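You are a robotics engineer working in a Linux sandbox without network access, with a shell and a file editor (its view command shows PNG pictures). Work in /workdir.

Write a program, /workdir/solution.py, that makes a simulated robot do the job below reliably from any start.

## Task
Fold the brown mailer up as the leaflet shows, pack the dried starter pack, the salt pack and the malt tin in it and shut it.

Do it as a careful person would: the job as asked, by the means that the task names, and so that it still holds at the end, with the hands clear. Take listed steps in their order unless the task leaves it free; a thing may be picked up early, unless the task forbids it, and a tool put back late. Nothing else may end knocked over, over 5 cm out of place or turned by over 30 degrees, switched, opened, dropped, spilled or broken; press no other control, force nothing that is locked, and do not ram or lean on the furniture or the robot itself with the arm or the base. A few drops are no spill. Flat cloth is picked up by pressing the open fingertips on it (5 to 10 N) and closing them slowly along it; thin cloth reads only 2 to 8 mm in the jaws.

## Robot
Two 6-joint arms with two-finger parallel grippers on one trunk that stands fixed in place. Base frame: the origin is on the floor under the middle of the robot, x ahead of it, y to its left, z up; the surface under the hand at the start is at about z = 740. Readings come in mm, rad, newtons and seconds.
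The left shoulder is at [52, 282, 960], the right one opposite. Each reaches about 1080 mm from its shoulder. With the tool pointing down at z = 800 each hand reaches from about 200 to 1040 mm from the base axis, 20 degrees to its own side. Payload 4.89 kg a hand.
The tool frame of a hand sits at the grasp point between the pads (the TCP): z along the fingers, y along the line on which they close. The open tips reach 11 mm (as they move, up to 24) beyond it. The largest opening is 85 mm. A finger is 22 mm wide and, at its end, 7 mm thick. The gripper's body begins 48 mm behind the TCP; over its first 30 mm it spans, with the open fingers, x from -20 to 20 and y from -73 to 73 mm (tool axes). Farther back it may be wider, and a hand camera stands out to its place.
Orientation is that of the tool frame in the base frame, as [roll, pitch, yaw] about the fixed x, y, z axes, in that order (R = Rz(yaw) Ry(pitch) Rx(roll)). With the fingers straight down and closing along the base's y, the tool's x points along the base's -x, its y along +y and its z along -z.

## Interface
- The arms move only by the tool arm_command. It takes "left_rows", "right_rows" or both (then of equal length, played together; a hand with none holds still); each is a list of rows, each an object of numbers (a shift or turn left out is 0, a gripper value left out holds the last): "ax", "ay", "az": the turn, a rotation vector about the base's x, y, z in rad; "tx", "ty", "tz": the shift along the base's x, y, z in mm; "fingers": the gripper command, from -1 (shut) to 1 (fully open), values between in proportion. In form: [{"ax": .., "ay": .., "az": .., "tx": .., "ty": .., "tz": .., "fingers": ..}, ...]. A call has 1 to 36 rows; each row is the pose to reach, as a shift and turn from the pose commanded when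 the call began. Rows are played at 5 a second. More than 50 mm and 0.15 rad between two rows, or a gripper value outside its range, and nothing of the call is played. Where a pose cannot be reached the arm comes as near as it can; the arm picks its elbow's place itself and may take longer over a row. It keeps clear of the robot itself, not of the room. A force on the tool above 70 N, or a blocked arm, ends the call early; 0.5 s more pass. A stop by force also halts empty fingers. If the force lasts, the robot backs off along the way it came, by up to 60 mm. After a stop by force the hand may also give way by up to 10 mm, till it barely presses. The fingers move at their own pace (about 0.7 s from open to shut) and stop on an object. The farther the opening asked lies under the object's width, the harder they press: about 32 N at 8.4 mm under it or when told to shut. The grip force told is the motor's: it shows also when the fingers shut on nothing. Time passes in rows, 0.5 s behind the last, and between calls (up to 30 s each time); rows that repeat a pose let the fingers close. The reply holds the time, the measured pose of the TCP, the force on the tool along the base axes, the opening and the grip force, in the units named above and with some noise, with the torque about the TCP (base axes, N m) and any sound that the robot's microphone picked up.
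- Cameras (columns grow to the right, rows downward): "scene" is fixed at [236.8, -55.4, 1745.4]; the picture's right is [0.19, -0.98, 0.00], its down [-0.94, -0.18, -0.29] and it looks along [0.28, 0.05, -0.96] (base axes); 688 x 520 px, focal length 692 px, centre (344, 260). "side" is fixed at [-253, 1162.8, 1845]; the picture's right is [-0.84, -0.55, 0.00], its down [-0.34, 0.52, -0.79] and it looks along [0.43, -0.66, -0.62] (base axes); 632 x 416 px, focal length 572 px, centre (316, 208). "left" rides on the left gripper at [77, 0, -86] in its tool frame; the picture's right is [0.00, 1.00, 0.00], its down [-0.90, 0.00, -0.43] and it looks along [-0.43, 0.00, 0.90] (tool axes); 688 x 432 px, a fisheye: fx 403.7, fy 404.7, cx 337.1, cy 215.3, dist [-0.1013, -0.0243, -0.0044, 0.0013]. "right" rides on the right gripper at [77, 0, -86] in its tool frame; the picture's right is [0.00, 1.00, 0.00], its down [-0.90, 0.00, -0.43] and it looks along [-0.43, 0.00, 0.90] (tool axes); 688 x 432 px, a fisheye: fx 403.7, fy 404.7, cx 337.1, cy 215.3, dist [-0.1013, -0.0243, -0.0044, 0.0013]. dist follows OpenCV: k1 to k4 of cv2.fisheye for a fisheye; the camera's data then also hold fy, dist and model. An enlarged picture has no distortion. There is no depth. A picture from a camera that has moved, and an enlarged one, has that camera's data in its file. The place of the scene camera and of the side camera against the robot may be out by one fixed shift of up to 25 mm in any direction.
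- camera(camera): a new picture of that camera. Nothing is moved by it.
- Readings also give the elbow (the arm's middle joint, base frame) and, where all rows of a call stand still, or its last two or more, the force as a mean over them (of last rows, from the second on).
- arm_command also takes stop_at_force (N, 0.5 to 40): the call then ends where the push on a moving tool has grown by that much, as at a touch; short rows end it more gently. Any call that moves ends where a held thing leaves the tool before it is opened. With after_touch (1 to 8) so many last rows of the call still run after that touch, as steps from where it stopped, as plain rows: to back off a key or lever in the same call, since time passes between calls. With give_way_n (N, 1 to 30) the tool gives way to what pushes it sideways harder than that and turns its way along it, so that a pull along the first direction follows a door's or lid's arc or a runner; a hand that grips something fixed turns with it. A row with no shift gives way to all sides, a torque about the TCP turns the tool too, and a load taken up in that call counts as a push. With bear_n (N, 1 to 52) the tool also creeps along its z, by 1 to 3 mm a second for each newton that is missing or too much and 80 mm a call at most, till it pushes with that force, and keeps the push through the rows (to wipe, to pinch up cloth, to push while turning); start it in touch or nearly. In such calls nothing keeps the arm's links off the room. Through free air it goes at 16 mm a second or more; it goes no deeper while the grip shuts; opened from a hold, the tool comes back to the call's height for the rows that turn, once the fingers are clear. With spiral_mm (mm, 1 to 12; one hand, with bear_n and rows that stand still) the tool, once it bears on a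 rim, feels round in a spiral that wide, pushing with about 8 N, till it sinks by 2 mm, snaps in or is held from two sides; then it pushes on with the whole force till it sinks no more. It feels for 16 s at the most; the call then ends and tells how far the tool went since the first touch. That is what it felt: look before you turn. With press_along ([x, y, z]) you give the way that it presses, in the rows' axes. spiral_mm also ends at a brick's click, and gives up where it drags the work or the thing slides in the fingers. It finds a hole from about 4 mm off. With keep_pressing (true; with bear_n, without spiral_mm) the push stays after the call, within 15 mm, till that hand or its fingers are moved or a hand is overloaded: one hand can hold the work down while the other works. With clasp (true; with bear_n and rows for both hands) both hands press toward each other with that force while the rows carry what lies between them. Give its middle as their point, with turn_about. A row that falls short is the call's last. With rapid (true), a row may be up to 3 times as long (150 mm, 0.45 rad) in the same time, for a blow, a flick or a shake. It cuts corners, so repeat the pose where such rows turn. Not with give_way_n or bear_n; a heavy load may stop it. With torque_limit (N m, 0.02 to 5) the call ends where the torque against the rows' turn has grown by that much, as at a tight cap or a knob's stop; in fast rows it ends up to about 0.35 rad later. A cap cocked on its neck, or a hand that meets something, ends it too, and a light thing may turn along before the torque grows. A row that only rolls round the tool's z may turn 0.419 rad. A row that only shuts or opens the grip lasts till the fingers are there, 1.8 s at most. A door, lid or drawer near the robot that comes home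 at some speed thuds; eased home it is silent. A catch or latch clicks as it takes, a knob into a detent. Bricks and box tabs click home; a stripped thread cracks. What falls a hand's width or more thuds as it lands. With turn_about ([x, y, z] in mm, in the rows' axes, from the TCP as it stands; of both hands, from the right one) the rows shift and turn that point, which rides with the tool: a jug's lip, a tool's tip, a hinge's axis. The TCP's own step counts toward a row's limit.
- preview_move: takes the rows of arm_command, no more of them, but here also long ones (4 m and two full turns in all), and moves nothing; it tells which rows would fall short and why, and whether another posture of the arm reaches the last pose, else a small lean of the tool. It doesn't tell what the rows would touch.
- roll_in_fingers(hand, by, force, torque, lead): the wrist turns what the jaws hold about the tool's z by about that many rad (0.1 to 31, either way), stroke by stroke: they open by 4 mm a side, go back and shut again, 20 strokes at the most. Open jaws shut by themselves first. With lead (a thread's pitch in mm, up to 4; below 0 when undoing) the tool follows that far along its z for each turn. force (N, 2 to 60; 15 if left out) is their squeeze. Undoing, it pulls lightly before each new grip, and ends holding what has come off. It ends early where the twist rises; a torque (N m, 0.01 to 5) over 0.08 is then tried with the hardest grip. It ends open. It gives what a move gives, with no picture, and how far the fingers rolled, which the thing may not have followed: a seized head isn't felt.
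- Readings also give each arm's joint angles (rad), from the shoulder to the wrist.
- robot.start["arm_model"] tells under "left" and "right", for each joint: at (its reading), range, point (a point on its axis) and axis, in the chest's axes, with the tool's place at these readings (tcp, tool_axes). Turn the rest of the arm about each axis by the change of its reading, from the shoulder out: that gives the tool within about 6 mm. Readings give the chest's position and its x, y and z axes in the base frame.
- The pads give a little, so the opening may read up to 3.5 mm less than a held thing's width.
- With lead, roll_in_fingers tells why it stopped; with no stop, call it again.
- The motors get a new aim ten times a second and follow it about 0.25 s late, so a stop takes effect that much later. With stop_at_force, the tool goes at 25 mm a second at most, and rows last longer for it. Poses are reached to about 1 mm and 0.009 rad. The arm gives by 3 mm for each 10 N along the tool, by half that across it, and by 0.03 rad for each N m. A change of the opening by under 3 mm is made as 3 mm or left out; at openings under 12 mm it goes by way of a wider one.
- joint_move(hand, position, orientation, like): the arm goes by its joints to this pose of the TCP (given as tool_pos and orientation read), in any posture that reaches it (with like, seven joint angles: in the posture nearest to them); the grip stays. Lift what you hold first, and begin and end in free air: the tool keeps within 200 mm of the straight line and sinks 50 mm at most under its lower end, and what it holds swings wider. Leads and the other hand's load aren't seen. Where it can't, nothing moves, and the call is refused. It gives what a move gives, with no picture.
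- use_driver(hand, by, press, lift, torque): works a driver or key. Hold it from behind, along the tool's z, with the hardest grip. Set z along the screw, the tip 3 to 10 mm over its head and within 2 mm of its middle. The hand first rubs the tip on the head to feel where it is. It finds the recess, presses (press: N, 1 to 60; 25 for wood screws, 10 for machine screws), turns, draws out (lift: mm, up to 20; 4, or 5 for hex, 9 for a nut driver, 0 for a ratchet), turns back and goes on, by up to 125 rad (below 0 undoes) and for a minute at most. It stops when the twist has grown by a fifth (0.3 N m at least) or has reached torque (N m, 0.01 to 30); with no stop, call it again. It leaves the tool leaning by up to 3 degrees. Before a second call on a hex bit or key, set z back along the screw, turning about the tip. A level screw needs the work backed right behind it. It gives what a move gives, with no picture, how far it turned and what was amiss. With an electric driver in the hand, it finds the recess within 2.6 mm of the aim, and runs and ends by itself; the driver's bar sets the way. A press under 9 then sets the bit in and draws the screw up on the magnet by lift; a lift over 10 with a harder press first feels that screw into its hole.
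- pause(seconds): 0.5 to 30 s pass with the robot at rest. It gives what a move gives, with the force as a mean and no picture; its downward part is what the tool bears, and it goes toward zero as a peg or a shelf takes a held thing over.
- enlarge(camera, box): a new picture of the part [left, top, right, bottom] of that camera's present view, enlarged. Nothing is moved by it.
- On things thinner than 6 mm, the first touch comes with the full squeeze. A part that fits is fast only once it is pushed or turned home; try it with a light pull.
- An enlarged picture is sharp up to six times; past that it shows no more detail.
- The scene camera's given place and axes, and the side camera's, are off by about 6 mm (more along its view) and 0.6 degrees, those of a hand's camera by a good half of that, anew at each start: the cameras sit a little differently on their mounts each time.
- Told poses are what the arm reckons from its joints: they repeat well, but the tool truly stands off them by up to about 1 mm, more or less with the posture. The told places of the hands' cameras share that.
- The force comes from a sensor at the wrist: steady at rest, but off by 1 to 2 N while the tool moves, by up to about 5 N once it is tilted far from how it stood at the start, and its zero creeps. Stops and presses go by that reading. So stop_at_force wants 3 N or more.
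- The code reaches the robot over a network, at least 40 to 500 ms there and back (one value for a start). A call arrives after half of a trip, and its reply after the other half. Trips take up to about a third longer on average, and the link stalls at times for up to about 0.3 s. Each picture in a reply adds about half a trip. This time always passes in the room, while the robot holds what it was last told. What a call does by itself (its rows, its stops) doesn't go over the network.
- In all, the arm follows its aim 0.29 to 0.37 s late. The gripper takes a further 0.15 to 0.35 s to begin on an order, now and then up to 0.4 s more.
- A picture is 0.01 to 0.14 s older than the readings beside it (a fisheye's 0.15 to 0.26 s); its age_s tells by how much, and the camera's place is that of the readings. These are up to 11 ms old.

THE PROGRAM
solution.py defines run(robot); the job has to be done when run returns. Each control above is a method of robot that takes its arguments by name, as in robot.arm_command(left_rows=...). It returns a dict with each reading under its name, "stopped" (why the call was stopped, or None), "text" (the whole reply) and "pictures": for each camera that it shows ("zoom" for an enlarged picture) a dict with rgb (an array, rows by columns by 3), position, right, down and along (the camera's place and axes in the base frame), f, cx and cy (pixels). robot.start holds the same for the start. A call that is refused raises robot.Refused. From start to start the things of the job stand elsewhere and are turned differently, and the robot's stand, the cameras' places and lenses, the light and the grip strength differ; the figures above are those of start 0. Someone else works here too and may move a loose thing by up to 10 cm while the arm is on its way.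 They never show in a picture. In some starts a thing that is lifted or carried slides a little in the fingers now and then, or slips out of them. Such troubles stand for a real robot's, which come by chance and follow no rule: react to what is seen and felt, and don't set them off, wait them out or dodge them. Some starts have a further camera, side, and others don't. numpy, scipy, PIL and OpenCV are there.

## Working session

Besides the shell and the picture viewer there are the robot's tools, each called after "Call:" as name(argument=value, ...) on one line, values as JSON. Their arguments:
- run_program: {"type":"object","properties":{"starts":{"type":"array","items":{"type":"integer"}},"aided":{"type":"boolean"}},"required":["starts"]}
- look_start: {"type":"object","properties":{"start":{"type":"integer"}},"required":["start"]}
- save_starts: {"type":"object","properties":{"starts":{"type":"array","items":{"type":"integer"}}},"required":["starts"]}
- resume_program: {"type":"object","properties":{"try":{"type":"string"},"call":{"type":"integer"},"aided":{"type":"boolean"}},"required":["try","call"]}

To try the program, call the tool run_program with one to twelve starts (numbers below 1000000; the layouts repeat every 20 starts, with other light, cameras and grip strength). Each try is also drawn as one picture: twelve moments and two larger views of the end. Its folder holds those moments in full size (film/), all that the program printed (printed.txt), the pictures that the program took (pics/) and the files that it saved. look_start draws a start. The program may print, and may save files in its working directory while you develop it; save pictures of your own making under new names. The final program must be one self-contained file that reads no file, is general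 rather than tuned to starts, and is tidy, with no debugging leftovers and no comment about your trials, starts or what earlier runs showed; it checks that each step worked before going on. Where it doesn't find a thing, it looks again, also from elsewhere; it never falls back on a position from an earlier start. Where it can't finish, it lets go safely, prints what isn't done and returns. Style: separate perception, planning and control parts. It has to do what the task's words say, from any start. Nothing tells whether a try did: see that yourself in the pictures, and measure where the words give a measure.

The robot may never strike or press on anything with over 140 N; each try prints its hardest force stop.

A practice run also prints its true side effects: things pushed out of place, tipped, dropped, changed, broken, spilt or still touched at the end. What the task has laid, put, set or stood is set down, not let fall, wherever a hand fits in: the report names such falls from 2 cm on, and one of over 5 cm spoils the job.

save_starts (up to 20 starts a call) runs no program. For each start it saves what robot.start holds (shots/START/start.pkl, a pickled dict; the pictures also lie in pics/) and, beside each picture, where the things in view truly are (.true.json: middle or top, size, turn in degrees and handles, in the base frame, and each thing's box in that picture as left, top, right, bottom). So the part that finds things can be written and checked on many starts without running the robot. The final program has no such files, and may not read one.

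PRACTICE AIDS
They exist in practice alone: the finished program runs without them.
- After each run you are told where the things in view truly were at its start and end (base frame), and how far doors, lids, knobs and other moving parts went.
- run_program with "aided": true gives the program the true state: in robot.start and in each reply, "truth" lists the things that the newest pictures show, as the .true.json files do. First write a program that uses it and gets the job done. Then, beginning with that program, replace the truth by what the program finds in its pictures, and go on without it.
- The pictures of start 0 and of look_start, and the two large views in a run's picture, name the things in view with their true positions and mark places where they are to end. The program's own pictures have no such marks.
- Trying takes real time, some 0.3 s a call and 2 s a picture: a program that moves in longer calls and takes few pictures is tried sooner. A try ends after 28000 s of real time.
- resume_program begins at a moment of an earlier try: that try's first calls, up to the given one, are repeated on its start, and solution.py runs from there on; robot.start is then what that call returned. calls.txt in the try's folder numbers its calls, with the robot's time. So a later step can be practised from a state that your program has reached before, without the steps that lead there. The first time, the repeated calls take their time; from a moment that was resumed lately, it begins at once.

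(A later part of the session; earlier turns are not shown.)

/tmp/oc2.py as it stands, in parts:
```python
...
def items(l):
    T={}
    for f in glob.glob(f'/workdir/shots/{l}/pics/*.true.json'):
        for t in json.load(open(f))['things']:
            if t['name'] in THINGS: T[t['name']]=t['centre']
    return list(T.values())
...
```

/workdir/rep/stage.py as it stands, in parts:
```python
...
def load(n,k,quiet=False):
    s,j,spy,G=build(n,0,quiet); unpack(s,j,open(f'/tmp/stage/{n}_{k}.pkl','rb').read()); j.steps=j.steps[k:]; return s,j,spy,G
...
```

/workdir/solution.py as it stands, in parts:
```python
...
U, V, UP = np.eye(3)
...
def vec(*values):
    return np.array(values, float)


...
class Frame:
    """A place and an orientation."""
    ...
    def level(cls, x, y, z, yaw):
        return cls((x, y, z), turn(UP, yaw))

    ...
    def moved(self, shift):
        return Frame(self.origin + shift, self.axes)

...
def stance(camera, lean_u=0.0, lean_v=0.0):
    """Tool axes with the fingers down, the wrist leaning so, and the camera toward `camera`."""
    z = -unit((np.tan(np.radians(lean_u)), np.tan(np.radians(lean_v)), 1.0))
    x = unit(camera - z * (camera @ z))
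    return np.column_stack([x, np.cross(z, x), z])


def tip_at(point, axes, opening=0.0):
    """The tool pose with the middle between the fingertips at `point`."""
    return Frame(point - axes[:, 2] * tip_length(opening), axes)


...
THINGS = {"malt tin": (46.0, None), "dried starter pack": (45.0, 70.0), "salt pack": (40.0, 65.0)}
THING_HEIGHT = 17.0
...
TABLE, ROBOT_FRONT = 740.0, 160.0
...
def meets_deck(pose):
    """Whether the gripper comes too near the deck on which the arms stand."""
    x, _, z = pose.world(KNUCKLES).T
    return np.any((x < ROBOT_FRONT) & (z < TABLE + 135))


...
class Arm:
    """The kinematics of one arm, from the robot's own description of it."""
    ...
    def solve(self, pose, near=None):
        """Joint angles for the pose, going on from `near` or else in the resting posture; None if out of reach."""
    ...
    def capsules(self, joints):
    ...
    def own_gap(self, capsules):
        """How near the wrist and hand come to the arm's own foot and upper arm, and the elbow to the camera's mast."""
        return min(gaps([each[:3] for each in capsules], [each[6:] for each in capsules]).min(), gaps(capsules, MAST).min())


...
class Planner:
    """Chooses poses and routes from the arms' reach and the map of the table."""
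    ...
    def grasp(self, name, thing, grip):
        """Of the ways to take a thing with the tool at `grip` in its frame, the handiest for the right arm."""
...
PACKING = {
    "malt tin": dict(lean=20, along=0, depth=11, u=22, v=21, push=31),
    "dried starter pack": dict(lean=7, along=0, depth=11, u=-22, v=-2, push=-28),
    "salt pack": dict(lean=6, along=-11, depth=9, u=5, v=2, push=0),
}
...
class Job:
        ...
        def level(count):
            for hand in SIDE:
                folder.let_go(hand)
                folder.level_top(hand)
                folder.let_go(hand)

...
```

```bash
cd /workdir && cat lg; ./lg 045 100 | tail -30 | cut -c1-220; cat src/a_geometry.py | sed -n 1,183p
```

```text
#!/bin/bash
# lg run start [grep pattern]
grep -v "> hardest press" runs/$1_start$2/log.txt | sed -E 's/sc [0-9.,-]*$//; s/\| hardest press[^|]*//; s/; the commanded pose.*one//' | cut -c1-190 | grep -E "${3:-.}"
 186 t436   scoop left err(-0.2 -0.5 -0.3) liw=6 lwt=7 low=13 R[ 0.8 -0.   4.3] w2.9  
 189 t447   raise_side left err(-0.3 -0.6 -0.2) liw=1 R[ 0.9 -0.1  5.4] w2.9  
 191 t447 look 443 276 -90 L1525 err(-0.4 -0.0 0.0) 
 197 t454 look 443 276 -90 L2960 err(-0.2 0.1 -0.1) lwt=1 low=46 
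 202 t467   hold_back left err(-0.2 1.0 0.1) bw=88 L[1.7 1.  4.2] w2.9  
 204 t467 look 442 276 -90 L1785 err(-0.5 0.3 -0.2) 
 207 t481   roll right err(-0.4 0.4 -0.3) rwt=98 row=90 riw=52 rbe=90 L[1.9 1.2 4.1] w2.9 R[-2.4 -0.2  0.5] w52.5  
 209 t484     > stopped in row 2 (right hand): the held thing left the tool 
 211 t490     > heard: click 
 212 t492   seat right err(-0.4 0.4 -0.3) rwt=82 riw=98 L[-2.   0.6 -0.6] w3.2 R[ 1.1 -0.3  2.6] w9.6  
 217 t498 look 442 277 -90 L1555 err(-0.6 0.4 -0.1) [rwt~88/82] [riw~91/98] 
 220 t512   roll left err(0.3 0.4 -0.2) lwt=99 low=90 liw=52 lbe=90 L[2.9 1.  0.6] w52.5 R[-1.6 -1.2  3.6] w9.6  
 223 t519     > heard: click 
 224 t522   seat left err(0.1 0.2 -0.0) liw=96 lwt=84 L[ 1.6 -2.   6. ] w9.6 R[-1.3 -0.3  3. ] w9.6  
 229 t528 look 442 277 -90 L1945 err(0.1 0.4 -0.3) [lwt~89/84] 
 236 t543   hold_down left err(0.1 0.0 -0.4) lwt=95 liw=84 L[ 1.1 -3.9 19.1] w0.0  
 243 t556   hold_down right err(0.2 0.0 -0.3) rwt=94 riw=85 R[ 0.5 -4.2 17.7] w0.0  
 248 t560 look 442 277 -90 L2315 err(-0.2 0.1 -0.2) [lwt~88/95] [rwt~88/94] [liw~91/84] [riw~91/85] 
 251 t566 thing malt 524 -181 -90 err [-1.  0.] 51 
 255 t575   pick  err(-0.3 0.1 -0.2) w46.1 
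 257 t575 look 442 277 -90 L1645 err(-0.1 0.2 -0.1) [lwt~88/95] [liw~91/84] 
 263 t588   put  err(-0.2 0.0 -0.1)  
 266 t595   shove  err(-0.2 0.0 -0.1)  
 269 t601 inside malt True [('malt', array([52.2, 23. , 11. ]), 0), ('drie', array([ 506.2, -136. ,    8. ]), 0), ('salt', array([415.2,  -5. ,   8. ]), 0)] 
 272 t610 look 442 277 -90 L970 err(-0.4 0.1 -0.1) 
 273 t610 inside drie False [('malt', array([52., 23., 11.]), 0), ('drie', array([ 506., -136.,    8.]), 0), ('salt', array([415.,  -5.,   8.]), 0)] 
 274 t610 look 442 277 -90 L965 err(-0.3 0.2 -0.2) 
 275 t610 inside drie False [('malt', array([52., 23., 11.]), 0), ('drie', array([ 506., -136.,    8.]), 0), ('salt', array([415.,  -5.,   8.]), 0)] 
 276 t610 look 442 277 -90 L965 err(-0.3 0.1 -0.1) 
 276 t610 end err(-0.3 0.1 -0.1) 
import re
from contextlib import suppress
from itertools import product

import cv2
import numpy as np
from scipy import ndimage, sparse
from scipy.sparse.csgraph import dijkstra
from scipy.spatial.transform import Rotation

# ======================================================================================
# Geometry: small helpers, the gripper and the mailer (mm and degrees throughout)
# ======================================================================================

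U, V, UP = np.eye(3)
SIDE = {"left": -1, "right": 1}
OTHER = {"left": "right", "right": "left"}


class Trouble(Exception):
    """A step could not be done."""


def vec(*values):
    return np.array(values, float)


def unit(v):
    return np.asarray(v, float) / np.linalg.norm(v)


def sin(degrees):
    return np.sin(np.radians(degrees))


def cos(degrees):
    return np.cos(np.radians(degrees))


def wrap(degrees, period=360.0):
    return (degrees + period / 2) % period - period / 2


def turn(axis, degrees):
    return Rotation.from_rotvec(unit(axis) * np.radians(degrees)).as_matrix()


def blend(first, last, part):
    """The orientation that lies so far on the way from one to the other."""
    return Rotation.from_rotvec(Rotation.from_matrix(last @ first.T).as_rotvec() * part).as_matrix() @ first


def sweep(first, last, step):
    return np.linspace(first, last, int(np.ceil(abs(last - first) / step)) + 1)


class Frame:
    """A place and an orientation."""

    def __init__(self, origin, axes):
        self.origin, self.axes = np.asarray(origin, float), np.asarray(axes, float)

    @classmethod
    def level(cls, x, y, z, yaw):
        return cls((x, y, z), turn(UP, yaw))

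    @property
    def yaw(self):
        return np.degrees(np.arctan2(self.axes[1, 0], self.axes[0, 0]))

    def __mul__(self, other):
        return Frame(self.world(other.origin), self.axes @ other.axes)

    def inverse(self):
        return Frame(-self.origin @ self.axes, self.axes.T)

    def world(self, points):
        return np.asarray(points) @ self.axes.T + self.origin

    def local(self, points):
        return (np.asarray(points) - self.origin) @ self.axes

    def moved(self, shift):
        return Frame(self.origin + shift, self.axes)

    def drawn_back(self, distance):
        return self.moved(-distance * self.axes[:, 2])


PAD_HALF_WIDTH, PAD_THICKNESS = 11.0, 6.7


def tip_length(opening):
    """How far the fingertips reach beyond the TCP at this opening."""
    return np.sqrt(57.5 ** 2 - (opening / 2 - 5.5) ** 2) - 33.0


def stance(camera, lean_u=0.0, lean_v=0.0):
    """Tool axes with the fingers down, the wrist leaning so, and the camera toward `camera`."""
    z = -unit((np.tan(np.radians(lean_u)), np.tan(np.radians(lean_v)), 1.0))
    x = unit(camera - z * (camera @ z))
    return np.column_stack([x, np.cross(z, x), z])


def tip_at(point, axes, opening=0.0):
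    """The tool pose with the middle between the fingertips at `point`."""
    return Frame(point - axes[:, 2] * tip_length(opening), axes)


def tip_against(point, push, axes, opening=0.0):
    """The tool pose whose fingertips, moving along `push`, just reach `point`."""
    reach = PAD_HALF_WIDTH * abs(axes[:, 0] @ push) + (opening / 2 + PAD_THICKNESS) * abs(axes[:, 1] @ push)
    return tip_at(point - reach * push, axes, opening)


# The mailer's frame lies on the table under the middle of its base: u runs along the base to the
# right, v across it toward the lid. Outlines are those of the flat blank.
CARD = 3.0
HALF_DEPTH, HALF_LENGTH, EAR_HINGE, WING_HINGE, WALL, LID = 51.6, 93.4, 90.0, 82.0, 61.0, 99.6


def both_halves(half):
    return half + [(-u, v) for u, v in half[::-1]]


def describe_mailer():
    """For each panel: the one it hangs on, a point of its crease, the way out from there, its outline."""
    panels = {
        "base": (None, (0, 0), V, both_halves([(93.4, -51.6), (93.4, 51.6)])),
        "front": ("base", (0, -51.6), -V, both_halves([(5, -103), (12, -112.6), (90, -112.6), (90, -51.6)])),
        "back": ("base", (0, 51.6), V, both_halves([(90, 51.6), (90, 112.6)])),
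        "lid": ("back", (0, 112.6), V, both_halves([(82, 112.6), (82, 212.2)])),
        "flap": ("lid", (0, 212.2), V, both_halves([(77.5, 212.2), (77.5, 244.5), (74.6, 255.5), (66.5, 263.6), (55.5, 266.5)])),
    }
    ear = [(90, 54.5), (137.5, 54.5), (137.5, 94), (112, 110), (90, 110)]
    wing = [(82, 114.5), (92, 115.5), (108, 123), (124, 139), (134, 157), (134, 187), (82, 206)]
    for hand, s in SIDE.items():
        for name, parent, hinge, outline in (
                ("back ear", "back", 90, ear),
                ("front ear", "front", 90, [(u, -v) for u, v in ear]),
                ("wing", "lid", 82, wing),
                ("outer", "base", 93.4, [(93.4, -53), (154.4, -53), (154.4, 53), (93.4, 53)]),
                ("top", hand + " outer", 154.4, [(154.4, -49), (161.3, -49), (161.3, 49), (154.4, 49)]),
                ("inner", hand + " top", 161.3, [(161.3, -49), (220.3, -46), (220.3, 46), (161.3, 49)])):
            panels[f"{hand} {name}"] = (parent, (s * hinge, 0), s * U, [(s * u, v) for u, v in outline])
    return panels


def dotted(outline, spacing=6.0):
    """Points all round an outline, its corners among them."""
    corners = np.array(outline, float)
    return np.vstack([np.linspace(a, b, int(np.linalg.norm(b - a) / spacing) + 1, endpoint=False)
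                      for a, b in zip(corners, np.roll(corners, -1, axis=0))])


PANELS = describe_mailer()
CREASES = list(PANELS)[1:]
FLAT_FACES = {name: [np.insert(dotted(panel[3]), 2, z, axis=1) for z in (0, CARD)] for name, panel in PANELS.items()}


def mailer_faces(angles):
    """The outlines of both faces of every panel, with the creases bent by these angles."""
    frames = {"base": Frame(np.zeros(3), np.eye(3))}
    for name, angle in zip(CREASES, angles):
        parent, hinge, out, _ = PANELS[name]
        hinge, spin = vec(*hinge, CARD / 2), turn(vec(out[1], -out[0], 0), angle)
        frames[name] = frames[parent] * Frame(hinge - spin @ hinge, spin)
    return [frames[name].world(face) for name in PANELS for face in FLAT_FACES[name]]


# The things to pack: width and length (a round one has none), and their common height.
THINGS = {"malt tin": (46.0, None), "dried starter pack": (45.0, 70.0), "salt pack": (40.0, 65.0)}
THING_HEIGHT = 17.0


def thing_outline(name, z):
    """A thing's outline at this height, its width along x."""
    width, length = THINGS[name]
    if length:
        outline = dotted(both_halves([(width / 2, -length / 2), (width / 2, length / 2)]))
    else:
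        outline = width / 2 * np.c_[cos(np.arange(0, 360, 15)), sin(np.arange(0, 360, 15))]
    return np.insert(outline, 2, z, axis=1)
```

```bash
cd /workdir && cat r; ls runs/045_start100 | head -20; ./lg 045 100 "place|seek|map|thing" | head; cat src/x_dev.py | sed -n 1,84p
```

```text
#!/bin/bash
PYTHONPATH=$PYTHONPATH:/workdir/rep:/workdir python3 "$@"
all.txt
calls.txt
film
film.png
log.txt
map21.pkl
map52.pkl
pics
printed.txt
saved.pkl
solution.py
  21 t 49 map edge 188 back 664 {'malt': ['525 -182 -90'], 'drie': ['305 -232 -70'], 'salt': ['438 -140 -175']} 
  52 t112 map edge 188 back 664 {'malt': ['522 -182 -90'], 'drie': ['302 -232 -70'], 'salt': ['438 -138 -180']} 
 209 t484     > stopped in row 2 (right hand): the held thing left the tool 
 251 t566 thing malt 524 -181 -90 err [-1.  0.] 51 


# ---------------- development only ----------------
import pickle, traceback
np.set_printoptions(precision=1, suppress=True, linewidth=250)
def short(n): return ''.join(w[0] for w in n.split()) if n!='lid' else n
PIV={'back wall':(0,51.6),'front wall':(0,-51.6),'left outer wall':(-93.4,0),'right outer wall':(93.4,0)}
MINE={'fw':'front','bw':'back','lid':'lid','tf':'flap',**{h[0]+k:f'{h} {n}' for h in SIDE for k,n in dict(be='back ear',fe='front ear',lw='wing',ow='outer',wt='top',iw='inner').items()}}
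class Spy:
    def __init__(s,robot):
        s.r=robot; s.T={}; s.n=0; s.t=0; s.f=open('log.txt','w'); s.g=open('all.txt','w'); s.ang={}; s.saved=[]; s.job=None; s.pics=[]
    def say(s,*a): print('%4d t%3.0f'%(s.n,s.t),*a,file=s.f,flush=True)
    def __getattr__(s,n):
        f=getattr(s.r,n)
        if n in('start','Refused'): return f
        def g(**k):
            s.n+=1; r=f(**k); s.t=r.get('time',s.t); now={t['name'].replace('brown mailer ',''):t for t in r.get('truth',[])}
            s.T={**s.T,**now} if n in('camera','enlarge') else now
            if n in('camera','enlarge'): s.pics.append(s.n); s.saved.append(dict(n=s.n,cam=k['camera'],truth=now,state=s.job.eyes.tracker.state.copy()))
            else:
                x=' | '.join(l for l in r['text'].split('\n') if l.strip() and not l.startswith(('time','left_','right_','chest','left joints allow','right joints allow','stops so far','hardest press')) and 'as much as was asked' not in l)
                print(s.n,'t%.0f'%s.t,n,*[(h[0],np.round(r[h+'_tool_pos']).tolist(),np.round(r[h+'_force']).tolist(),r[h+'_gripper_width']) for h in SIDE],*['%s=%.0f'%(short(k),v['now']) for k,v in now.items() if 'now' in v and short(k) in MINE],file=s.g,flush=True)
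                if x: s.say('    >',(x or r['stopped'])[:230])
            return r
        return g
    def fit(s):
        T=s.T; A=[];B=[]
        for k,p in PIV.items():
            if k in T and 'pivot' in T[k]: A.append(p); B.append(T[k]['pivot'][:2])
        if 'brown mailer' in T:
            m=T['brown mailer']
            for e in(-1,0,1): A.append((e*60,0)); B.append(np.array(m['centre'][:2])+e*60*vec(cos(m['yaw']),sin(m['yaw'])))
        if len(A)<2: return None
        A=np.array(A,float);B=np.array(B,float); a,b=(A-A.mean(0))@[1,1j],(B-B.mean(0))@[1,1j]; z=np.sum(b*a.conj()); z/=abs(z); c=B.mean(0)@[1,1j]-z*(A.mean(0)@[1,1j])
        return Frame.level(c.real,c.imag,740,np.degrees(np.angle(z)))
    def state(s,est=False):
        j=s.job; f=s.fit(); now={short(k):round(v['now']) for k,v in s.T.items() if 'now' in v and short(k) in MINE}; out=[]
        ch={k:v for k,v in now.items() if abs(v-s.ang.get(k,0))>=3}; s.ang.update(ch)
        if f and j.box: d=f.local(j.box.origin); out.append('err(%.1f %.1f %.1f)'%(d[0],d[1],wrap(j.box.yaw-f.yaw)))
        m=s.T.get('brown mailer',{})
        if m and m.get('tilt',0)>2: out.append('tilt%.0f'%m['tilt'])
        out+=['%s=%d'%x for x in ch.items()]
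        if est: out+=['[%s~%d/%d]'%(k,j.angle(MINE[k]),v) for k,v in now.items() if abs(j.angle(MINE[k])-v)>5]
        else: out+=['%s%s w%.1f'%(k[0].upper(),j.hands.force(k)@j.box.axes,j.hands.opening(k)) for k in SIDE if j.box and j.folder.doing[k] in('pinching','pressing')]
        return ' '.join(out)
    def watch(s,job):
        s.job=job
        def wrapup(o,name,after):
            f=getattr(o,name)
            def g(*a,**k):
                try: r=f(*a,**k)
                except Trouble as e: s.say('!!',name,e,s.state()); raise
                after(name,a,r); return r
            setattr(o,name,g)
        fr=lambda f:f and '%.0f %.0f %.0f'%(*f.origin[:2],f.yaw)
        for n in 'drag hold_down hold_front hold_under_flap hold_back back_stop carry prise_front_wall slide fold_front_wall scoop fold_back_wall fold_ear fold_wing raise_side roll seat pick put shove fold_flap tuck_in press_lid put_back'.split():
            wrapup(job.folder,n,lambda n,a,r:s.say(' ',n,a[0] if a and isinstance(a[0],str) else '',s.state(),'w%.1f'%job.hands.opening('right') if n=='pick' else ''))
        upd=Tracker.update
        def update(k,v): s.L=0; s.L=upd(k,v); return s.L
        Tracker.update=update
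        wrapup(job,'look',lambda n,a,r:s.say('look',fr(job.box),'L%d'%s.L,s.state(True)))
        wrapup(job,'gauge',lambda n,a,r:s.say('gauged',fr(job.box),s.state(True),job.eyes.tracker.state[22:].reshape(3,6).round(1).tolist()))
        wrapup(job,'map_table',lambda n,a,r:(s.say('map edge %.0f back %.0f'%(job.planner.table.edge.mean(),job.planner.table.back),{k[:4]:[fr(x) for x in v] for k,v in job.places.items()}),pickle.dump(dict(vars(job.planner.table)),open('map%d.pkl'%s.n,'wb'))))
        wrapup(job.planner,'station',lambda n,a,r:s.say('station',a[0],fr(r)))
        wrapup(job.planner,'prise',lambda n,a,r:s.say('plan',r[0],r[1],r[2][:,2]*10))
        wrapup(job.planner,'slide',lambda n,a,r:s.say('plan slide',r[0],len(r[2]),'of',len(a[1]),fr(r[2][-1])))
        def thing(n,a,r):
            t=s.T.get(a[0]); s.say('thing',a[0][:4],fr(r),t and r and 'err %s %.0f'%((r.origin-t['centre'])[:2],wrap(r.yaw+90-t['yaw'],180)))
        wrapup(job.eyes,'measure_thing',thing)
        wrapup(job.eyes,'sees_inside',lambda n,a,r:s.say('inside',a[0][:4],r,[(k[:4],(s.fit() or job.box).local(s.T[k]['centre']),round(s.T[k].get('tilt',0))) for k in THINGS if k in s.T]))
        best=Matches.best
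        def b(m):
            r=best(m); s.scores.append('%.2f'%r[1]); return r
        s.scores=[]; Matches.best=b; say=s.say
        def say2(*a): say(*a,'sc '+','.join(s.scores[-9:]) if s.scores else ''); s.scores.clear()
        s.say=say2
_run,_Job=run,Job
def run(robot):
    global Job
    spy=Spy(robot)
    def Job(r): j=_Job(r); spy.watch(j); globals().get('tweak',lambda *a:0)(j,spy); return j
    try: _run(spy)
    except Exception: traceback.print_exc(); spy.say(traceback.format_exc())
    finally: pickle.dump(spy.saved,open('saved.pkl','wb')); spy.say('end',spy.state(True))
```

```bash
cd /workdir && cat src/b_vision.py
```

```text
# ======================================================================================
# Perception: colours, outlines and the estimate of where things are
# ======================================================================================

TABLE, ROBOT_FRONT = 740.0, 160.0
CAMERAS = ("scene", "left", "right")


def ramp(values, zero, one):
    return np.clip((values - zero) / (one - zero), 0, 1)


def plane_grid(centre, half, cell, z):
    """Points of a level plane round `centre`, x growing with the first index and y with the second."""
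    x, y = (c + cell * np.arange(-int(h / cell), int(h / cell) + 1) for c, h in zip(centre, np.broadcast_to(half, 2)))
    return np.stack(np.broadcast_arrays(x[:, None], y[None, :], z), -1)


def paint(outlines, shape):
    """A mask of the filled outlines, which are given as (column, row) points."""
    mask = np.zeros(shape, np.uint8)
    for outline in outlines:
        cv2.fillPoly(mask, [np.round(np.clip(outline, -2e4, 2e4) * 16).astype(np.int32)], 1, shift=4)
    return mask


def sample(image, pixels):
    """The image's values at these (column, row) points; zero outside it."""
    return ndimage.map_coordinates(image, [pixels[..., 1], pixels[..., 0]], order=1)


class View:
    """A picture, with its colours told apart from those of the table's wood."""

    def __init__(self, camera, picture, tracker):
        self.camera, self.picture, self.error = camera, picture, tracker.error(camera)
        self.told = Frame(picture["position"], np.column_stack([picture[k] for k in ("right", "down", "along")]))
        self.shape = picture["rgb"].shape[:2]
        smooth = cv2.GaussianBlur(picture["rgb"].astype(np.float32), (0, 0), 0.9)
        red, green, blue = np.moveaxis(np.log(smooth + 6), -1, 0)
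        mailer = paint([self.project(each) for each in tracker.outlines()], self.shape) > 0
        self.red, self.yellow, self.light = self._against_table(red - green, green - blue, green, smooth[..., 0] > 248, mailer)
        self.table = ramp(self.red, 0.036, 0.018) * (self.red > -0.04) * (np.abs(self.yellow) < 0.1) * (self.light > -1.1)
        self.card = ramp(self.red, 0.018, 0.036) * (self.red < 0.3) * (np.abs(self.yellow - 0.14) < 0.2) * (self.light > -1.7)

    def _against_table(self, red, yellow, light, glaring, mailer):
        """The wood's hue drifts with its brightness; this follows that drift and takes it out."""
        def colours(pixels):
            pixels = pixels[self.holds(pixels) & (sample((glaring | mailer) * 1.0, pixels) == 0)]
            return np.column_stack([sample(each, pixels) for each in (red, yellow, light)])

        values = colours(self.project(plane_grid((480, 100), (260, 700), 7, TABLE).reshape(-1, 3)))
        if len(values) < 100:
            return red - 9, yellow - 9, light - 9
        some = values[::len(values) // 500 + 1]
        alike = np.exp(-np.sum(((some[:, None] - some) / (0.02, 0.04, 0.15)) ** 2, -1))
        usual = some[np.argmax(alike.sum(1) * np.exp(3 * some[:, 2]) * ramp(some[:, 1], 0.08, 0.18))]
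        # A fisheye's dim rim would pass for shadow, so shadows are judged from the middle of its picture.
        shaded = values if self.camera == "scene" else colours(np.mgrid[180:510:3, 20:300:3].reshape(2, -1).T)
        curve = {0: usual}
        for step in [*range(1, 12), *range(-1, -22, -1)]:
            guess = curve[step - np.sign(step)] * (1, 1, 0) + (0, 0, usual[2] + 0.05 * step)
            some = values if step > -4 else shaded
            near = some[np.all(np.abs(some - guess) < (0.02, 0.05, 0.025), axis=1)]
            curve[step] = np.r_[np.median(near[:, :2], axis=0), guess[2]] if len(near) > 25 else guess
            curve[step][0] = np.clip(curve[step][0], usual[0] - 0.012, usual[0] + 0.04)
        reds, yellows, lights = np.array([curve[step] for step in sorted(curve)]).T
        red, yellow = red - np.interp(light, lights, reds), yellow - np.interp(light, lights, yellows)
        return np.where(glaring, np.maximum(red, 0), red), yellow, light - usual[2]

    def pose(self, error=None):
        """Where the camera truly is; the error of a hand's camera rides with it."""
        error = self.error if error is None else error
        mount = np.eye(3) if self.camera == "scene" else self.told.axes
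        spin = Rotation.from_rotvec(mount @ np.radians(error[3:])).as_matrix()
        return Frame(self.told.origin + mount @ error[:3], spin @ self.told.axes)

    def project(self, points, error=None):
        local, lens = self.pose(error).local(points), self.picture
        if lens.get("model") == "fisheye":
            radius = np.hypot(local[..., 0], local[..., 1]) + 1e-9
            angle = np.minimum(np.arctan2(radius, local[..., 2]), 1.25)
            scale = angle * np.polyval([*lens["dist"][::-1], 1], angle ** 2) / radius
        else:
            scale = 1 / np.maximum(local[..., 2], 1)
        return local[..., :2] * scale[..., None] * (lens["f"], lens.get("fy", lens["f"])) + (lens["cx"], lens["cy"]) - 0.5

    def holds(self, pixels):
        return np.all((pixels > 3) & (pixels < np.array(self.shape[::-1]) - 4), axis=-1)

    def evidence(self, name):
        """For each pixel: 1 where it looks like this thing, -1 where like its ground, 0 where like neither."""
        if name == "mailer":
            return self.card - self.table
        if name == "malt tin":
            thing = (self.red > 0.33) & (self.yellow < 0.12) & (self.light > -2.2)
        elif name == "salt pack":
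            thing = (self.red < -0.17) & (self.yellow < -0.33) & (self.light > -2.0)
        else:
            thing = ramp(self.red, -0.008, -0.022) * (self.red > -0.13) * (np.abs(self.yellow) < 0.1) * (self.light > -0.9)
        return thing - (self.table + self.card) * (1 - thing)

    def search(self, name, outlines, near, reach, yaws, cell):
        """Scores a shape at the places round the frame `near`, turned by each of the yaws."""
        eye, level = self.pose().origin, near.origin[2] + outlines[-1][0, 2]

        def shadow(yaw):
            shapes = [(near * Frame.level(0, 0, 0, yaw)).world(each) for each in outlines]
            return [(eye + (p - eye) * ((level - eye[2]) / (p[:, 2:] - eye[2])) - near.origin)[:, 1::-1] / cell for p in shapes]

        shadows = [shadow(yaw) for yaw in yaws]
        half = int(max(np.abs(np.vstack(each)).max() for each in shadows)) + 8
        spots = plane_grid(near.origin[:2], np.asarray(reach) + half * cell + 0.01, cell, level)
        flat = sample(self.evidence(name), self.project(spots)).astype(np.float32)
        scores = []
        for each in shadows:
            inside = paint([outline + half for outline in each], (2 * half + 1,) * 2)
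            rim = cv2.dilate(inside, np.ones((13, 13), np.uint8)) - inside
            pattern = (0.6 * inside / inside.sum() - 0.4 * rim / rim.sum()).astype(np.float32)
            scores.append(cv2.matchTemplate(flat, pattern, cv2.TM_CCORR))
        return Matches(np.array(scores), near, yaws, cell)


class Matches:
    """The scores of a search, by yaw and place."""

    def __init__(self, scores, near, yaws, cell):
        self.scores, self.near, self.yaws, self.cell = scores, near, yaws, cell
        self.middle = np.array(scores.shape) // 2

    def best(self):
        """The frame that fits best and its score. The next call gives the best one elsewhere."""
        k, i, j = np.unravel_index(np.argmax(self.scores), self.scores.shape)
        score, far = float(self.scores[k, i, j]), int(40 / self.cell)
        self.scores[:, max(i - far, 0):i + far, max(j - far, 0):j + far] = -1
        shift = vec(i - self.middle[1], j - self.middle[2], 0) * self.cell
        return (self.near * Frame.level(0, 0, 0, self.yaws[k])).moved(shift), score

    def unmoved(self):
        """The best score close to the frame round which was searched."""
        return float(self.scores[tuple(slice(m - 1, m + 2) for m in self.middle)].max())


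class Tracker:
    """A Kalman estimate of the mailer's pose and creases together with how each camera truly sits.

    It is measured by the edges at which the card stands out against the table."""

    POSE, ANGLES, SHAPE = slice(0, 6), slice(6, 6 + len(CREASES)), 6 + len(CREASES)
    ENDS = np.cumsum([len(face) for name in PANELS for face in FLAT_FACES[name]])

    def __init__(self):
        self.state = np.zeros(self.SHAPE + 6 * len(CAMERAS))
        spread = [0] * self.SHAPE + [16] * 3 + [0.6] * 3 + ([3] * 3 + [0.35] * 3) * 2
        self.covariance = np.diag(np.square(spread))
        self.locked = set()

    @property
    def frame(self):
        return Frame.level(*self.state[:2], TABLE, self.state[5])

    def angle(self, crease):
        return self.state[6 + CREASES.index(crease)]

    def error(self, camera, state=None):
        first = self.SHAPE + 6 * CAMERAS.index(camera)
        return (self.state if state is None else state)[first:first + 6]

    def outlines(self, state=None):
        state = self.state if state is None else state
        pose = Frame(state[:3] + UP * TABLE, turn(UP, state[5]) @ Rotation.from_euler("xy", state[3:5], degrees=True).as_matrix())
        return [pose.world(face) for face in mailer_faces(state[self.ANGLES])]

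    def _reset(self, index, value, spread):
        self.state[index] = value
        self.covariance[index, :] = self.covariance[:, index] = 0
        self.covariance[index, index] = spread ** 2

    def put(self, frame, spread=5.0):
        """Starts anew from a rough place of the mailer."""
        for index, pair in enumerate(zip((*frame.origin[:2], 0, 0, 0, frame.yaw), (spread, spread, 0.4, 0.25, 0.25, spread / 3))):
            self._reset(index, *pair)
        for crease in CREASES:
            self.expect(crease, self.angle(crease), 1.5 if abs(self.angle(crease)) < 20 or crease in self.locked else 5.0)

    def expect(self, crease, angle, spread):
        self._reset(6 + CREASES.index(crease), angle, spread)

    def agreement(self, views, state):
        """How much more card than table lies inside the mailer's outline, in square millimetres."""
        outlines, total = self.outlines(state), 0.0
        for view in views:
            mask = paint([view.project(each) for each in outlines], view.shape)
            pixel = np.linalg.norm(view.told.origin - self.frame.origin) / view.picture["f"]
            total += np.sum(view.evidence("mailer")[mask > 0]) * pixel ** 2
        return total

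    def scan(self, views, crease):
        """Finds the angle of one crease from afar; where the pictures don't tell, the expected one stays."""
        index, expected = 6 + CREASES.index(crease), self.angle(crease)
        angles = np.r_[expected, np.arange(0, 101, 7)]
        states = np.tile(self.state, (len(angles), 1))
        states[:, index] = angles
        scores = [self.agreement(views, state) - 6 * abs(state[index] - expected) for state in states]
        self.expect(crease, angles[int(np.argmax(scores))], 5.0)

    def _edges(self, view, state, narrowing):
        """Outline points that lie on the silhouette: how far off the seen edge is, and how the state moves them."""
        place = lambda points, at: view.project(points, self.error(view.camera, at))
        outlines = self.outlines(state)
        drawn = [place(each, state) for each in outlines]
        mask = paint([each * 3 + 1 for each in drawn], (view.shape[0] * 3, view.shape[1] * 3))
        pixels = np.vstack(drawn)
        normals = np.vstack([np.roll(each, -1, 0) - np.roll(each, 1, 0) for each in drawn])[:, ::-1] * (1, -1)
        normals /= np.linalg.norm(normals, axis=1, keepdims=True) + 1e-9
        clear = lambda side: sum(sample(mask, (pixels + side * far * normals) * 3 + 1) for far in (0.7, 3, 6)) == 0
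        outward = clear(1).astype(int) - clear(-1)
        chosen = np.flatnonzero((outward != 0) & view.holds(pixels))
        pixels, normals = pixels[chosen], normals[chosen] * outward[chosen, None]
        points = np.vstack(outlines)[chosen]
        rates = np.zeros((len(chosen), len(state)))
        for index in range(len(state)):
            nudged = state + 0.05 * (np.arange(len(state)) == index)
            moved = np.vstack(self.outlines(nudged))[chosen] if index < self.SHAPE else points
            rates[:, index] = np.sum((place(moved, nudged) - pixels) * normals, 1) / 0.05
        span = np.clip(3 * narrowing * np.sqrt(np.sum(rates @ self.covariance * rates, 1)), 3, 40)

        offsets, evidence = np.arange(-44, 44.1, 0.5), view.evidence("mailer")
        across = pixels[:, None] + normals[:, None] * offsets[:, None]
        profile = np.mean([sample(evidence, across + (normals[:, ::-1] * (side, -side))[:, None]) for side in (-1.5, 0, 1.5)], 0)
        inner = ndimage.correlate1d(profile, np.r_[np.linspace(1, 2, 7), np.zeros(8)] / 10.5)
        outer = ndimage.correlate1d(profile, np.r_[np.zeros(8), np.linspace(2, 1, 7)] / 10.5)
        strength = (inner - outer) * (inner > 0.4) * (outer < -0.4) * (np.abs(offsets) <= span[:, None])
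        best = np.argmax(strength * (1 - 0.3 * (offsets / span[:, None]) ** 2), 1)
        seen = strength[np.arange(len(best)), best] > 0
        scale = view.picture["f"] / np.linalg.norm(points - view.told.origin, axis=1)
        weights = seen / (2 * scale + 2) ** 2 / (1 + (offsets[best] / np.maximum(span / 3, 1.2)) ** 2)
        return rates, offsets[best], weights, seen

    def update(self, views):
        """Fits the estimate to these pictures; returns the length of edge (mm) that bears it out."""
        self.covariance[self.SHAPE:, self.SHAPE:] += np.diag(np.square([0.1] * 3 + [0.01] * 3 + ([0.35] * 3 + [0.04] * 3) * 2))
        known, state = np.linalg.inv(self.covariance), self.state.copy()
        for narrowing in (1, 0.8, 0.6, 0.4, 0.25, 0.15, 0.1, 0.05):
            rates, offsets, weights, seen = (np.concatenate(each) for each in zip(*[self._edges(view, state, narrowing) for view in views]))
            information = known + rates.T * weights @ rates
            state += np.linalg.solve(information, rates.T @ (weights * offsets) + known @ (self.state - state))
        length = 5.0 * np.sum(seen & (np.abs(offsets) < 2))
        if length < 400:
            raise Trouble("the mailer is not where it was expected")
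        self.state[:], self.covariance = state, np.linalg.inv(information)
        return length


class TableMap:
    """Where the table is free, where its near edge runs and where the leaflet bars the way."""

    CELL = 8.0
    SPOTS = plane_grid((520, 150), (440, 650), CELL, TABLE)

    def __init__(self, views, mailer, things):
        x, y = self.SPOTS[..., 0], self.SPOTS[..., 1]
        seen = lambda mask: np.max([sample(mask(view), view.project(self.SPOTS)) for view in views], 0) > 0.5
        cover = lambda outlines: paint([self.cells(each) for each in outlines], x.shape) > 0
        own = ndimage.binary_dilation(cover(mailer), iterations=2)
        self.edge = self._near_edge(seen(lambda view: view.table * (view.light > -0.35)) | own)
        free = ndimage.median_filter(seen(lambda view: view.table) | own | (x < self.edge + 12), 3)
        free &= ~cover(things) & (x > ROBOT_FRONT)
        self.clearance = self.CELL * (ndimage.distance_transform_edt(free) - ndimage.distance_transform_edt(~free)).astype(np.float32)
        broad = ndimage.binary_opening(ndimage.binary_closing(~free, iterations=3), np.ones((5, 15)))
        self.back = x[broad & (np.abs(y - 200) < 170) & (x > self.edge + 250)].min(initial=x.max())

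    def cells(self, points):
        """The (column, row) of these points in the map."""
        return (np.asarray(points) - self.SPOTS[0, 0])[..., 1::-1] / self.CELL

    def _near_edge(self, table):
        """For each cell, the x of the straight line at which the table begins."""
        x, y = self.SPOTS[..., 0], self.SPOTS[..., 1]
        lines = [first + slope * y for first in np.arange(120, 480, 4) for slope in np.arange(-0.04, 0.05, 0.02)]
        return max(lines, key=lambda line: np.sum(table * ((np.abs(x - line - 20) < 20) * 1.0 - (np.abs(x - line + 20) < 20))))


class Eyes:
    """Takes the pictures and finds the mailer and the things in them."""

    def __init__(self, robot):
        self.robot, self.tracker = robot, Tracker()
        self.scene = None

    def view(self, camera):
        view = View(camera, self.robot.camera(camera=camera)["pictures"][camera], self.tracker)
        if camera == "scene":
            self.scene = view
        return view

    def zoom(self, point, width):
        """An enlarged scene picture, so many millimetres wide, round a point."""
        size = np.array(self.scene.shape[::-1])
        box = size * min(1, width * self.scene.picture["f"] / np.linalg.norm(point - self.scene.told.origin) / size[0])
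        corner = np.clip(self.scene.project(point) - box / 2, 0, size - box)
        picture = self.robot.enlarge(camera="scene", box=[int(each) for each in (*corner, *(corner + box))])["pictures"]["zoom"]
        return View("scene", picture, self.tracker)

    def _match_mailer(self, view, near, reach, span):
        outlines = mailer_faces(self.tracker.state[Tracker.ANGLES])[::2]
        return view.search("mailer", outlines[::-1], near, reach, np.arange(-span, span + 1, 3.0), 4)

    def seek_mailer(self):
        """The mailer's rough place, anywhere on the table."""
        for camera in ("scene", "left"):
            frame, score = self._match_mailer(self.view(camera), Frame.level(470, 200, TABLE, 0), (320, 450), 180).best()
            if score > 0.4:
                return frame
        raise Trouble("the mailer was not found")

    def gauge_hand(self, hand, rough, first):
        """Learns from a picture of the flat blank how this hand's camera sits."""
        if first:
            self.tracker.put(rough)
        view = self.view(hand)
        if first:
            self.tracker.put(self._match_mailer(view, rough, 70, 6).best()[0])
        self.tracker.update([view])

    def gauge_scene(self, rough):
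        """Learns how the scene camera sits, in whose newest picture the blank seemed to lie at `rough`."""
        self.tracker.error("scene")[:2] += (self.tracker.frame.origin - rough.origin)[:2]
        self.tracker.update([self.scene])

    def measure_mailer(self, expected, cameras, creases):
        """The mailer's exact place. The creases named may stand at any angle, the others about as before."""
        views = [self.zoom(expected.world((0, 40, 40)), 600)] + [self.view(camera) for camera in cameras]
        before = {crease: self.tracker.angle(crease) for crease in creases}

        def settle(frame):
            self.tracker.put(frame)
            for crease, angle in before.items():
                self.tracker.expect(crease, angle, 5.0)
            for crease in creases:
                self.tracker.scan(views, crease)

        settle(expected)
        matches = self._match_mailer(views[0], expected, 130, 45)
        unmoved, (elsewhere, score) = matches.unmoved(), matches.best()
        if score > max(unmoved + 0.06, 0.3):
            settle(elsewhere)
            self.tracker.update(views)
            settle(self.tracker.frame)
        self.tracker.update(views)
        return self.tracker.frame

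    def match_thing(self, view, name, near, reach, cell):
        outlines = [thing_outline(name, z) for z in np.linspace(0, THING_HEIGHT, 4)]
        return view.search(name, outlines, near, reach, np.arange(-90, 90, 2.0 * cell) if THINGS[name][1] else [0], cell)

    def seek_thing(self, name):
        """Likely places of a thing anywhere in the newest scene picture, the likeliest first."""
        matches = self.match_thing(self.scene, name, Frame.level(480, 50, TABLE, -90), (320, 500), 2.5)
        places = [matches.best() for _ in range(3)]
        return [frame for frame, score in places if score > max(0.3, places[0][1] - 0.25)]

    def measure_thing(self, name, near, camera):
        """The thing's exact place as this camera sees it, or None."""
        view = self.zoom(near.origin, 420) if camera == "scene" else self.view(camera)
        rough = self.match_thing(view, name, near, 130, 2.5).best()[0]
        frame, score = self.match_thing(view, name, rough, 10, 1.0).best()
        return frame if score > 0.45 else None

    def sees_inside(self, name, box):
        """Whether the thing lies in the box."""
        view = self.zoom(box.world((0, 0, 30)), 320)
        frame, score = self.match_thing(view, name, box.moved(UP * CARD), 80, 2.0).best()
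        return score > 0.3 and bool(np.all(np.abs(box.local(frame.origin)[:2]) < (72, 38)))
```

```bash
cd /workdir && cat > /tmp/g.py <<'E'
import pickle, numpy as np
exec(open('solution.py').read().split('# ---------------- development only')[0])
st=pickle.load(open('shots/0/start.pkl','rb'))
arm=Arm(st,'right'); print(arm.points[:2])
for name,kw in PACKING.items():
    if name!='dried starter pack': continue
    width=THINGS[name][0]; axes=stance(-V,0,-kw['lean']); grip=tip_at(vec(0,kw['along'],THING_HEIGHT-kw['depth']),axes,width)
    for pos in ((306,-229,-69),(302,-232,-70),(305,-232,-70)):
      thing=Frame.level(pos[0],pos[1],TABLE,pos[2])
      for spin in (0,180):
        pose=thing*Frame.level(0,0,0,spin)*grip
        j=None; out=[]
        for p in (pose.moved(UP*110),pose):
            j=arm.solve(p,j)
            out.append(None if j is None else (round(arm.own_gap(arm.capsules(j)),1),bool(meets_deck(p))))
        print(pos,spin,out, None if j is None else j.round(2))
E
./r /tmp/g.py; grep -l . runs/*_start{0,20,60}/printed.txt | tail -5; python3 - <<'E'
import json,glob
for L in range(20):
    f=glob.glob(f'/workdir/shots/{L}/pics/*scene*.true.json')
    T=json.load(open(f[0]))
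    T=T if isinstance(T,list) else T.get('things',T)
    print(L,[(t['name'][:4],[round(x) for x in t['centre'][:2]],round(t['yaw'])) for t in T if t['name'] in('malt tin','dried starter pack','salt pack')])
E
```

```text
[[  60.168   -420.076    959.8    ]
 [  65.21284 -282.17396  959.8    ]]
(306, -229, -69) 0 [(np.float64(83.5), False), (np.float64(24.6), False)] [ 0.2   0.16  2.78  3.05  1.55 -0.17]
(306, -229, -69) 180 [None, None] None
(302, -232, -70) 0 [(np.float64(80.6), False), (np.float64(19.9), False)] [ 0.19  0.15  2.79  3.06  1.55 -0.16]
(302, -232, -70) 180 [None, None] None
(305, -232, -70) 0 [(np.float64(82.0), False), (np.float64(22.2), False)] [ 0.19  0.15  2.78  3.06  1.55 -0.16]
(305, -232, -70) 180 [None, None] None
runs/026_start20/printed.txt
runs/037_start60/printed.txt
0 [('drie', [306, -229], 21), ('salt', [437, -137], -87), ('malt', [525, -181], 129)]
1 [('drie', [604, -110], 169), ('salt', [504, -219], -39), ('malt', [591, -244], 177)]
2 [('drie', [270, -150], 84), ('salt', [517, 30], -13), ('malt', [402, -20], 114)]
3 [('drie', [476, -79], 37), ('salt', [432, 39], -177), ('malt', [509, -169], 22)]
4 [('drie', [330, -101], 0), ('salt', [487, -98], 31), ('malt', [594, -118], -118)]
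5 [('drie', [334, -53], 18), ('salt', [523, -31], 23), ('malt', [300, 48], 123)]
6 [('drie', [340, 76], 114), ('salt', [504, -16], 157), ('malt', [607, -55], -163)]
7 [('drie', [537, -163], 2), ('salt', [309, -123], -22), ('malt', [446, -111], 141)]
8 [('drie', [432, -210], -78), ('salt', [678, -174], -174), ('malt', [585, -120], 95)]
9 [('drie', [365, -16], -142), ('salt', [590, -28], 178), ('malt', [457, -138], -106)]
10 [('drie', [502, -206], 98), ('salt', [321, -210], 114), ('malt', [298, -125], 75)]
11 [('drie', [569, -131], -146), ('salt', [349, -48], -32), ('malt', [484, -43], -100)]
12 [('drie', [321, -150], -120), ('salt', [378, -28], -34), ('malt', [488, -95], 145)]
13 [('drie', [274, -76], -179), ('salt', [440, -134], 10), ('malt', [503, -47], -96)]
14 [('drie', [350, -181], -8), ('salt', [361, -266], 61), ('malt', [685, -149], -5)]
15 [('drie', [510, -119], 171), ('salt', [635, -127], 94), ('malt', [382, -257], 127)]
16 [('drie', [516, -213], -66), ('salt', [412, 3], -110), ('malt', [625, 36], 170)]
17 [('drie', [280, -66], -133), ('salt', [403, -46], -62), ('malt', [516, -57], 0)]
18 [('drie', [245, -171], 161), ('salt', [328, -99], -178), ('malt', [502, -42], 90)]
19 [('drie', [323, -164], 4), ('salt', [487, -151], -68), ('malt', [515, -9], 152)]
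```

```bash
cd /workdir; cat > /tmp/g.py <<'E'
import pickle, numpy as np
exec(open('solution.py').read().split('# ---------------- development only')[0])
st=pickle.load(open('shots/0/start.pkl','rb'))
arm=Arm(st,'right'); print(arm.limits)
import glob
for f in sorted(glob.glob('shots/*/start.pkl'))[:60:6]:
    s=pickle.load(open(f,'rb')); print(f,s['chest position'],Arm(s,'right').points[0].round(1))
E
./r /tmp/g.py; ls exp rep
```

```text
[[-2.96706  2.96706]
 [-1.65806  1.95477]
 [ 0.03491  2.86234]
 [-1.15192  4.76475]
 [-2.96706  2.96706]
 [-3.05433  3.05433]]
shots/0/start.pkl [0.0, -0.1, 959.8] [  60.2 -420.1  959.8]
shots/13/start.pkl [0.2, 0.1, 959.8] [  60.2 -419.9  959.8]
shots/17/start.pkl [0.0, -0.0, 960.0] [  60. -420.  960.]
shots/215/start.pkl [-0.0, 0.1, 960.1] [  60.  -419.9  960.1]
shots/55/start.pkl [-0.0, 0.0, 960.1] [  60.  -420.   960.1]
shots/95/start.pkl [0.1, 0.0, 960.0] [  60.3 -420.   960. ]
exp:
e1.py
e2.py
e3.py
e4.py
e5.py
e6.py
e7.py
e8.py
e9.py
lib.py
s1.py
s2.py
s3.py
s4.py
s5.py
s6.py
s7.py

rep:
arm.py
calls.py
clear.py
dev.py
dry.py
ed.py
evalcol.py
evalseek.py
feas.py
full.py
jar.py
map.py
occl.py
prs.py
relook.py
res.py
seatlog.py
seen.py
sim.py
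st.py
stage.py
vis.py
```

```bash
cd /workdir && cat > /tmp/g.py <<'E'
import pickle, numpy as np
exec(open('solution.py').read().split('# ---------------- development only')[0])
st=pickle.load(open('shots/0/start.pkl','rb'))
arm=Arm(st,'right'); P=Planner({'right':arm})
def gr(name,lean=None):
    kw=PACKING[name]; width=THINGS[name][0]; axes=stance(-V,0,-(kw['lean'] if lean is None else lean)); return tip_at(vec(0,kw['along'],THING_HEIGHT-kw['depth']),axes,width)
name='dried starter pack'
pose=Frame.level(302,-232,TABLE,110)*gr(name)
lim=arm.limits.copy(); arm.limits=lim*10; print(arm.solve(pose.moved(UP*110))); arm.limits=lim
for name,leans in (('dried starter pack',[None]),('dried starter pack',[None,-25,25]),('malt tin',[None])):
  print(name,leans)
  for x in range(420,190,-30):
    row=''
    for y in range(120,-380,-30):
        n=0
        for yaw in (range(0,180,20) if name[0]=='d' else [0]):
            for l in leans:
                try: P.grasp(name,Frame.level(x,y,TABLE,yaw),gr(name,l)); n+=1; break
                except Trouble: pass
        row+=' %d'%n
    print(x,row)
E
./r /tmp/g.py
```

```text
[ 0.22248696 -0.23098974  2.47167135  2.11959008  1.58602618  3.01599898]
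dried starter pack [None]
420  9 9 9 9 9 9 9 9 9 9 9 9 9 9 9 9 9
390  9 9 9 9 9 9 9 9 9 9 9 9 9 9 9 9 9
360  9 9 9 9 9 9 9 9 9 9 9 9 9 9 9 9 8
330  9 9 9 9 9 9 9 9 9 9 9 9 9 9 8 8 8
300  9 9 9 9 9 9 9 9 9 9 9 9 8 8 7 6 4
270  9 9 9 9 9 9 9 9 9 9 9 8 8 6 3 0 0
240  9 9 9 9 9 9 9 9 9 9 8 9 5 1 0 0 0
210  4 4 4 4 4 4 4 4 4 3 3 2 0 0 0 0 0
dried starter pack [None, -25, 25]
420  9 9 9 9 9 9 9 9 9 9 9 9 9 9 9 9 9
390  9 9 9 9 9 9 9 9 9 9 9 9 9 9 9 9 9
360  9 9 9 9 9 9 9 9 9 9 9 9 9 9 9 9 9
330  9 9 9 9 9 9 9 9 9 9 9 9 9 9 9 9 9
300  9 9 9 9 9 9 9 9 9 9 9 9 9 9 9 9 9
270  9 9 9 9 9 9 9 9 9 9 9 9 9 9 9 8 7
240  9 9 9 9 9 9 9 9 9 9 9 9 8 8 8 7 7
210  6 6 6 6 6 6 6 6 6 6 6 5 5 5 5 4 4
malt tin [None]
420  1 1 1 1 1 1 1 1 1 1 1 1 1 1 1 1 1
390  1 1 1 1 1 1 1 1 1 1 1 1 1 1 1 1 1
360  1 1 1 1 1 1 1 1 1 1 1 1 1 1 1 1 1
330  1 1 1 1 1 1 1 1 1 1 1 1 1 1 1 1 1
300  1 1 1 1 1 1 1 1 1 1 1 1 1 1 1 1 1
270  1 1 1 1 1 1 1 1 1 1 1 1 1 1 1 1 1
240  1 1 1 1 1 1 1 1 1 1 1 1 1 1 1 1 1
210  1 1 1 1 1 1 1 1 1 1 1 1 1 1 1 1 0
```

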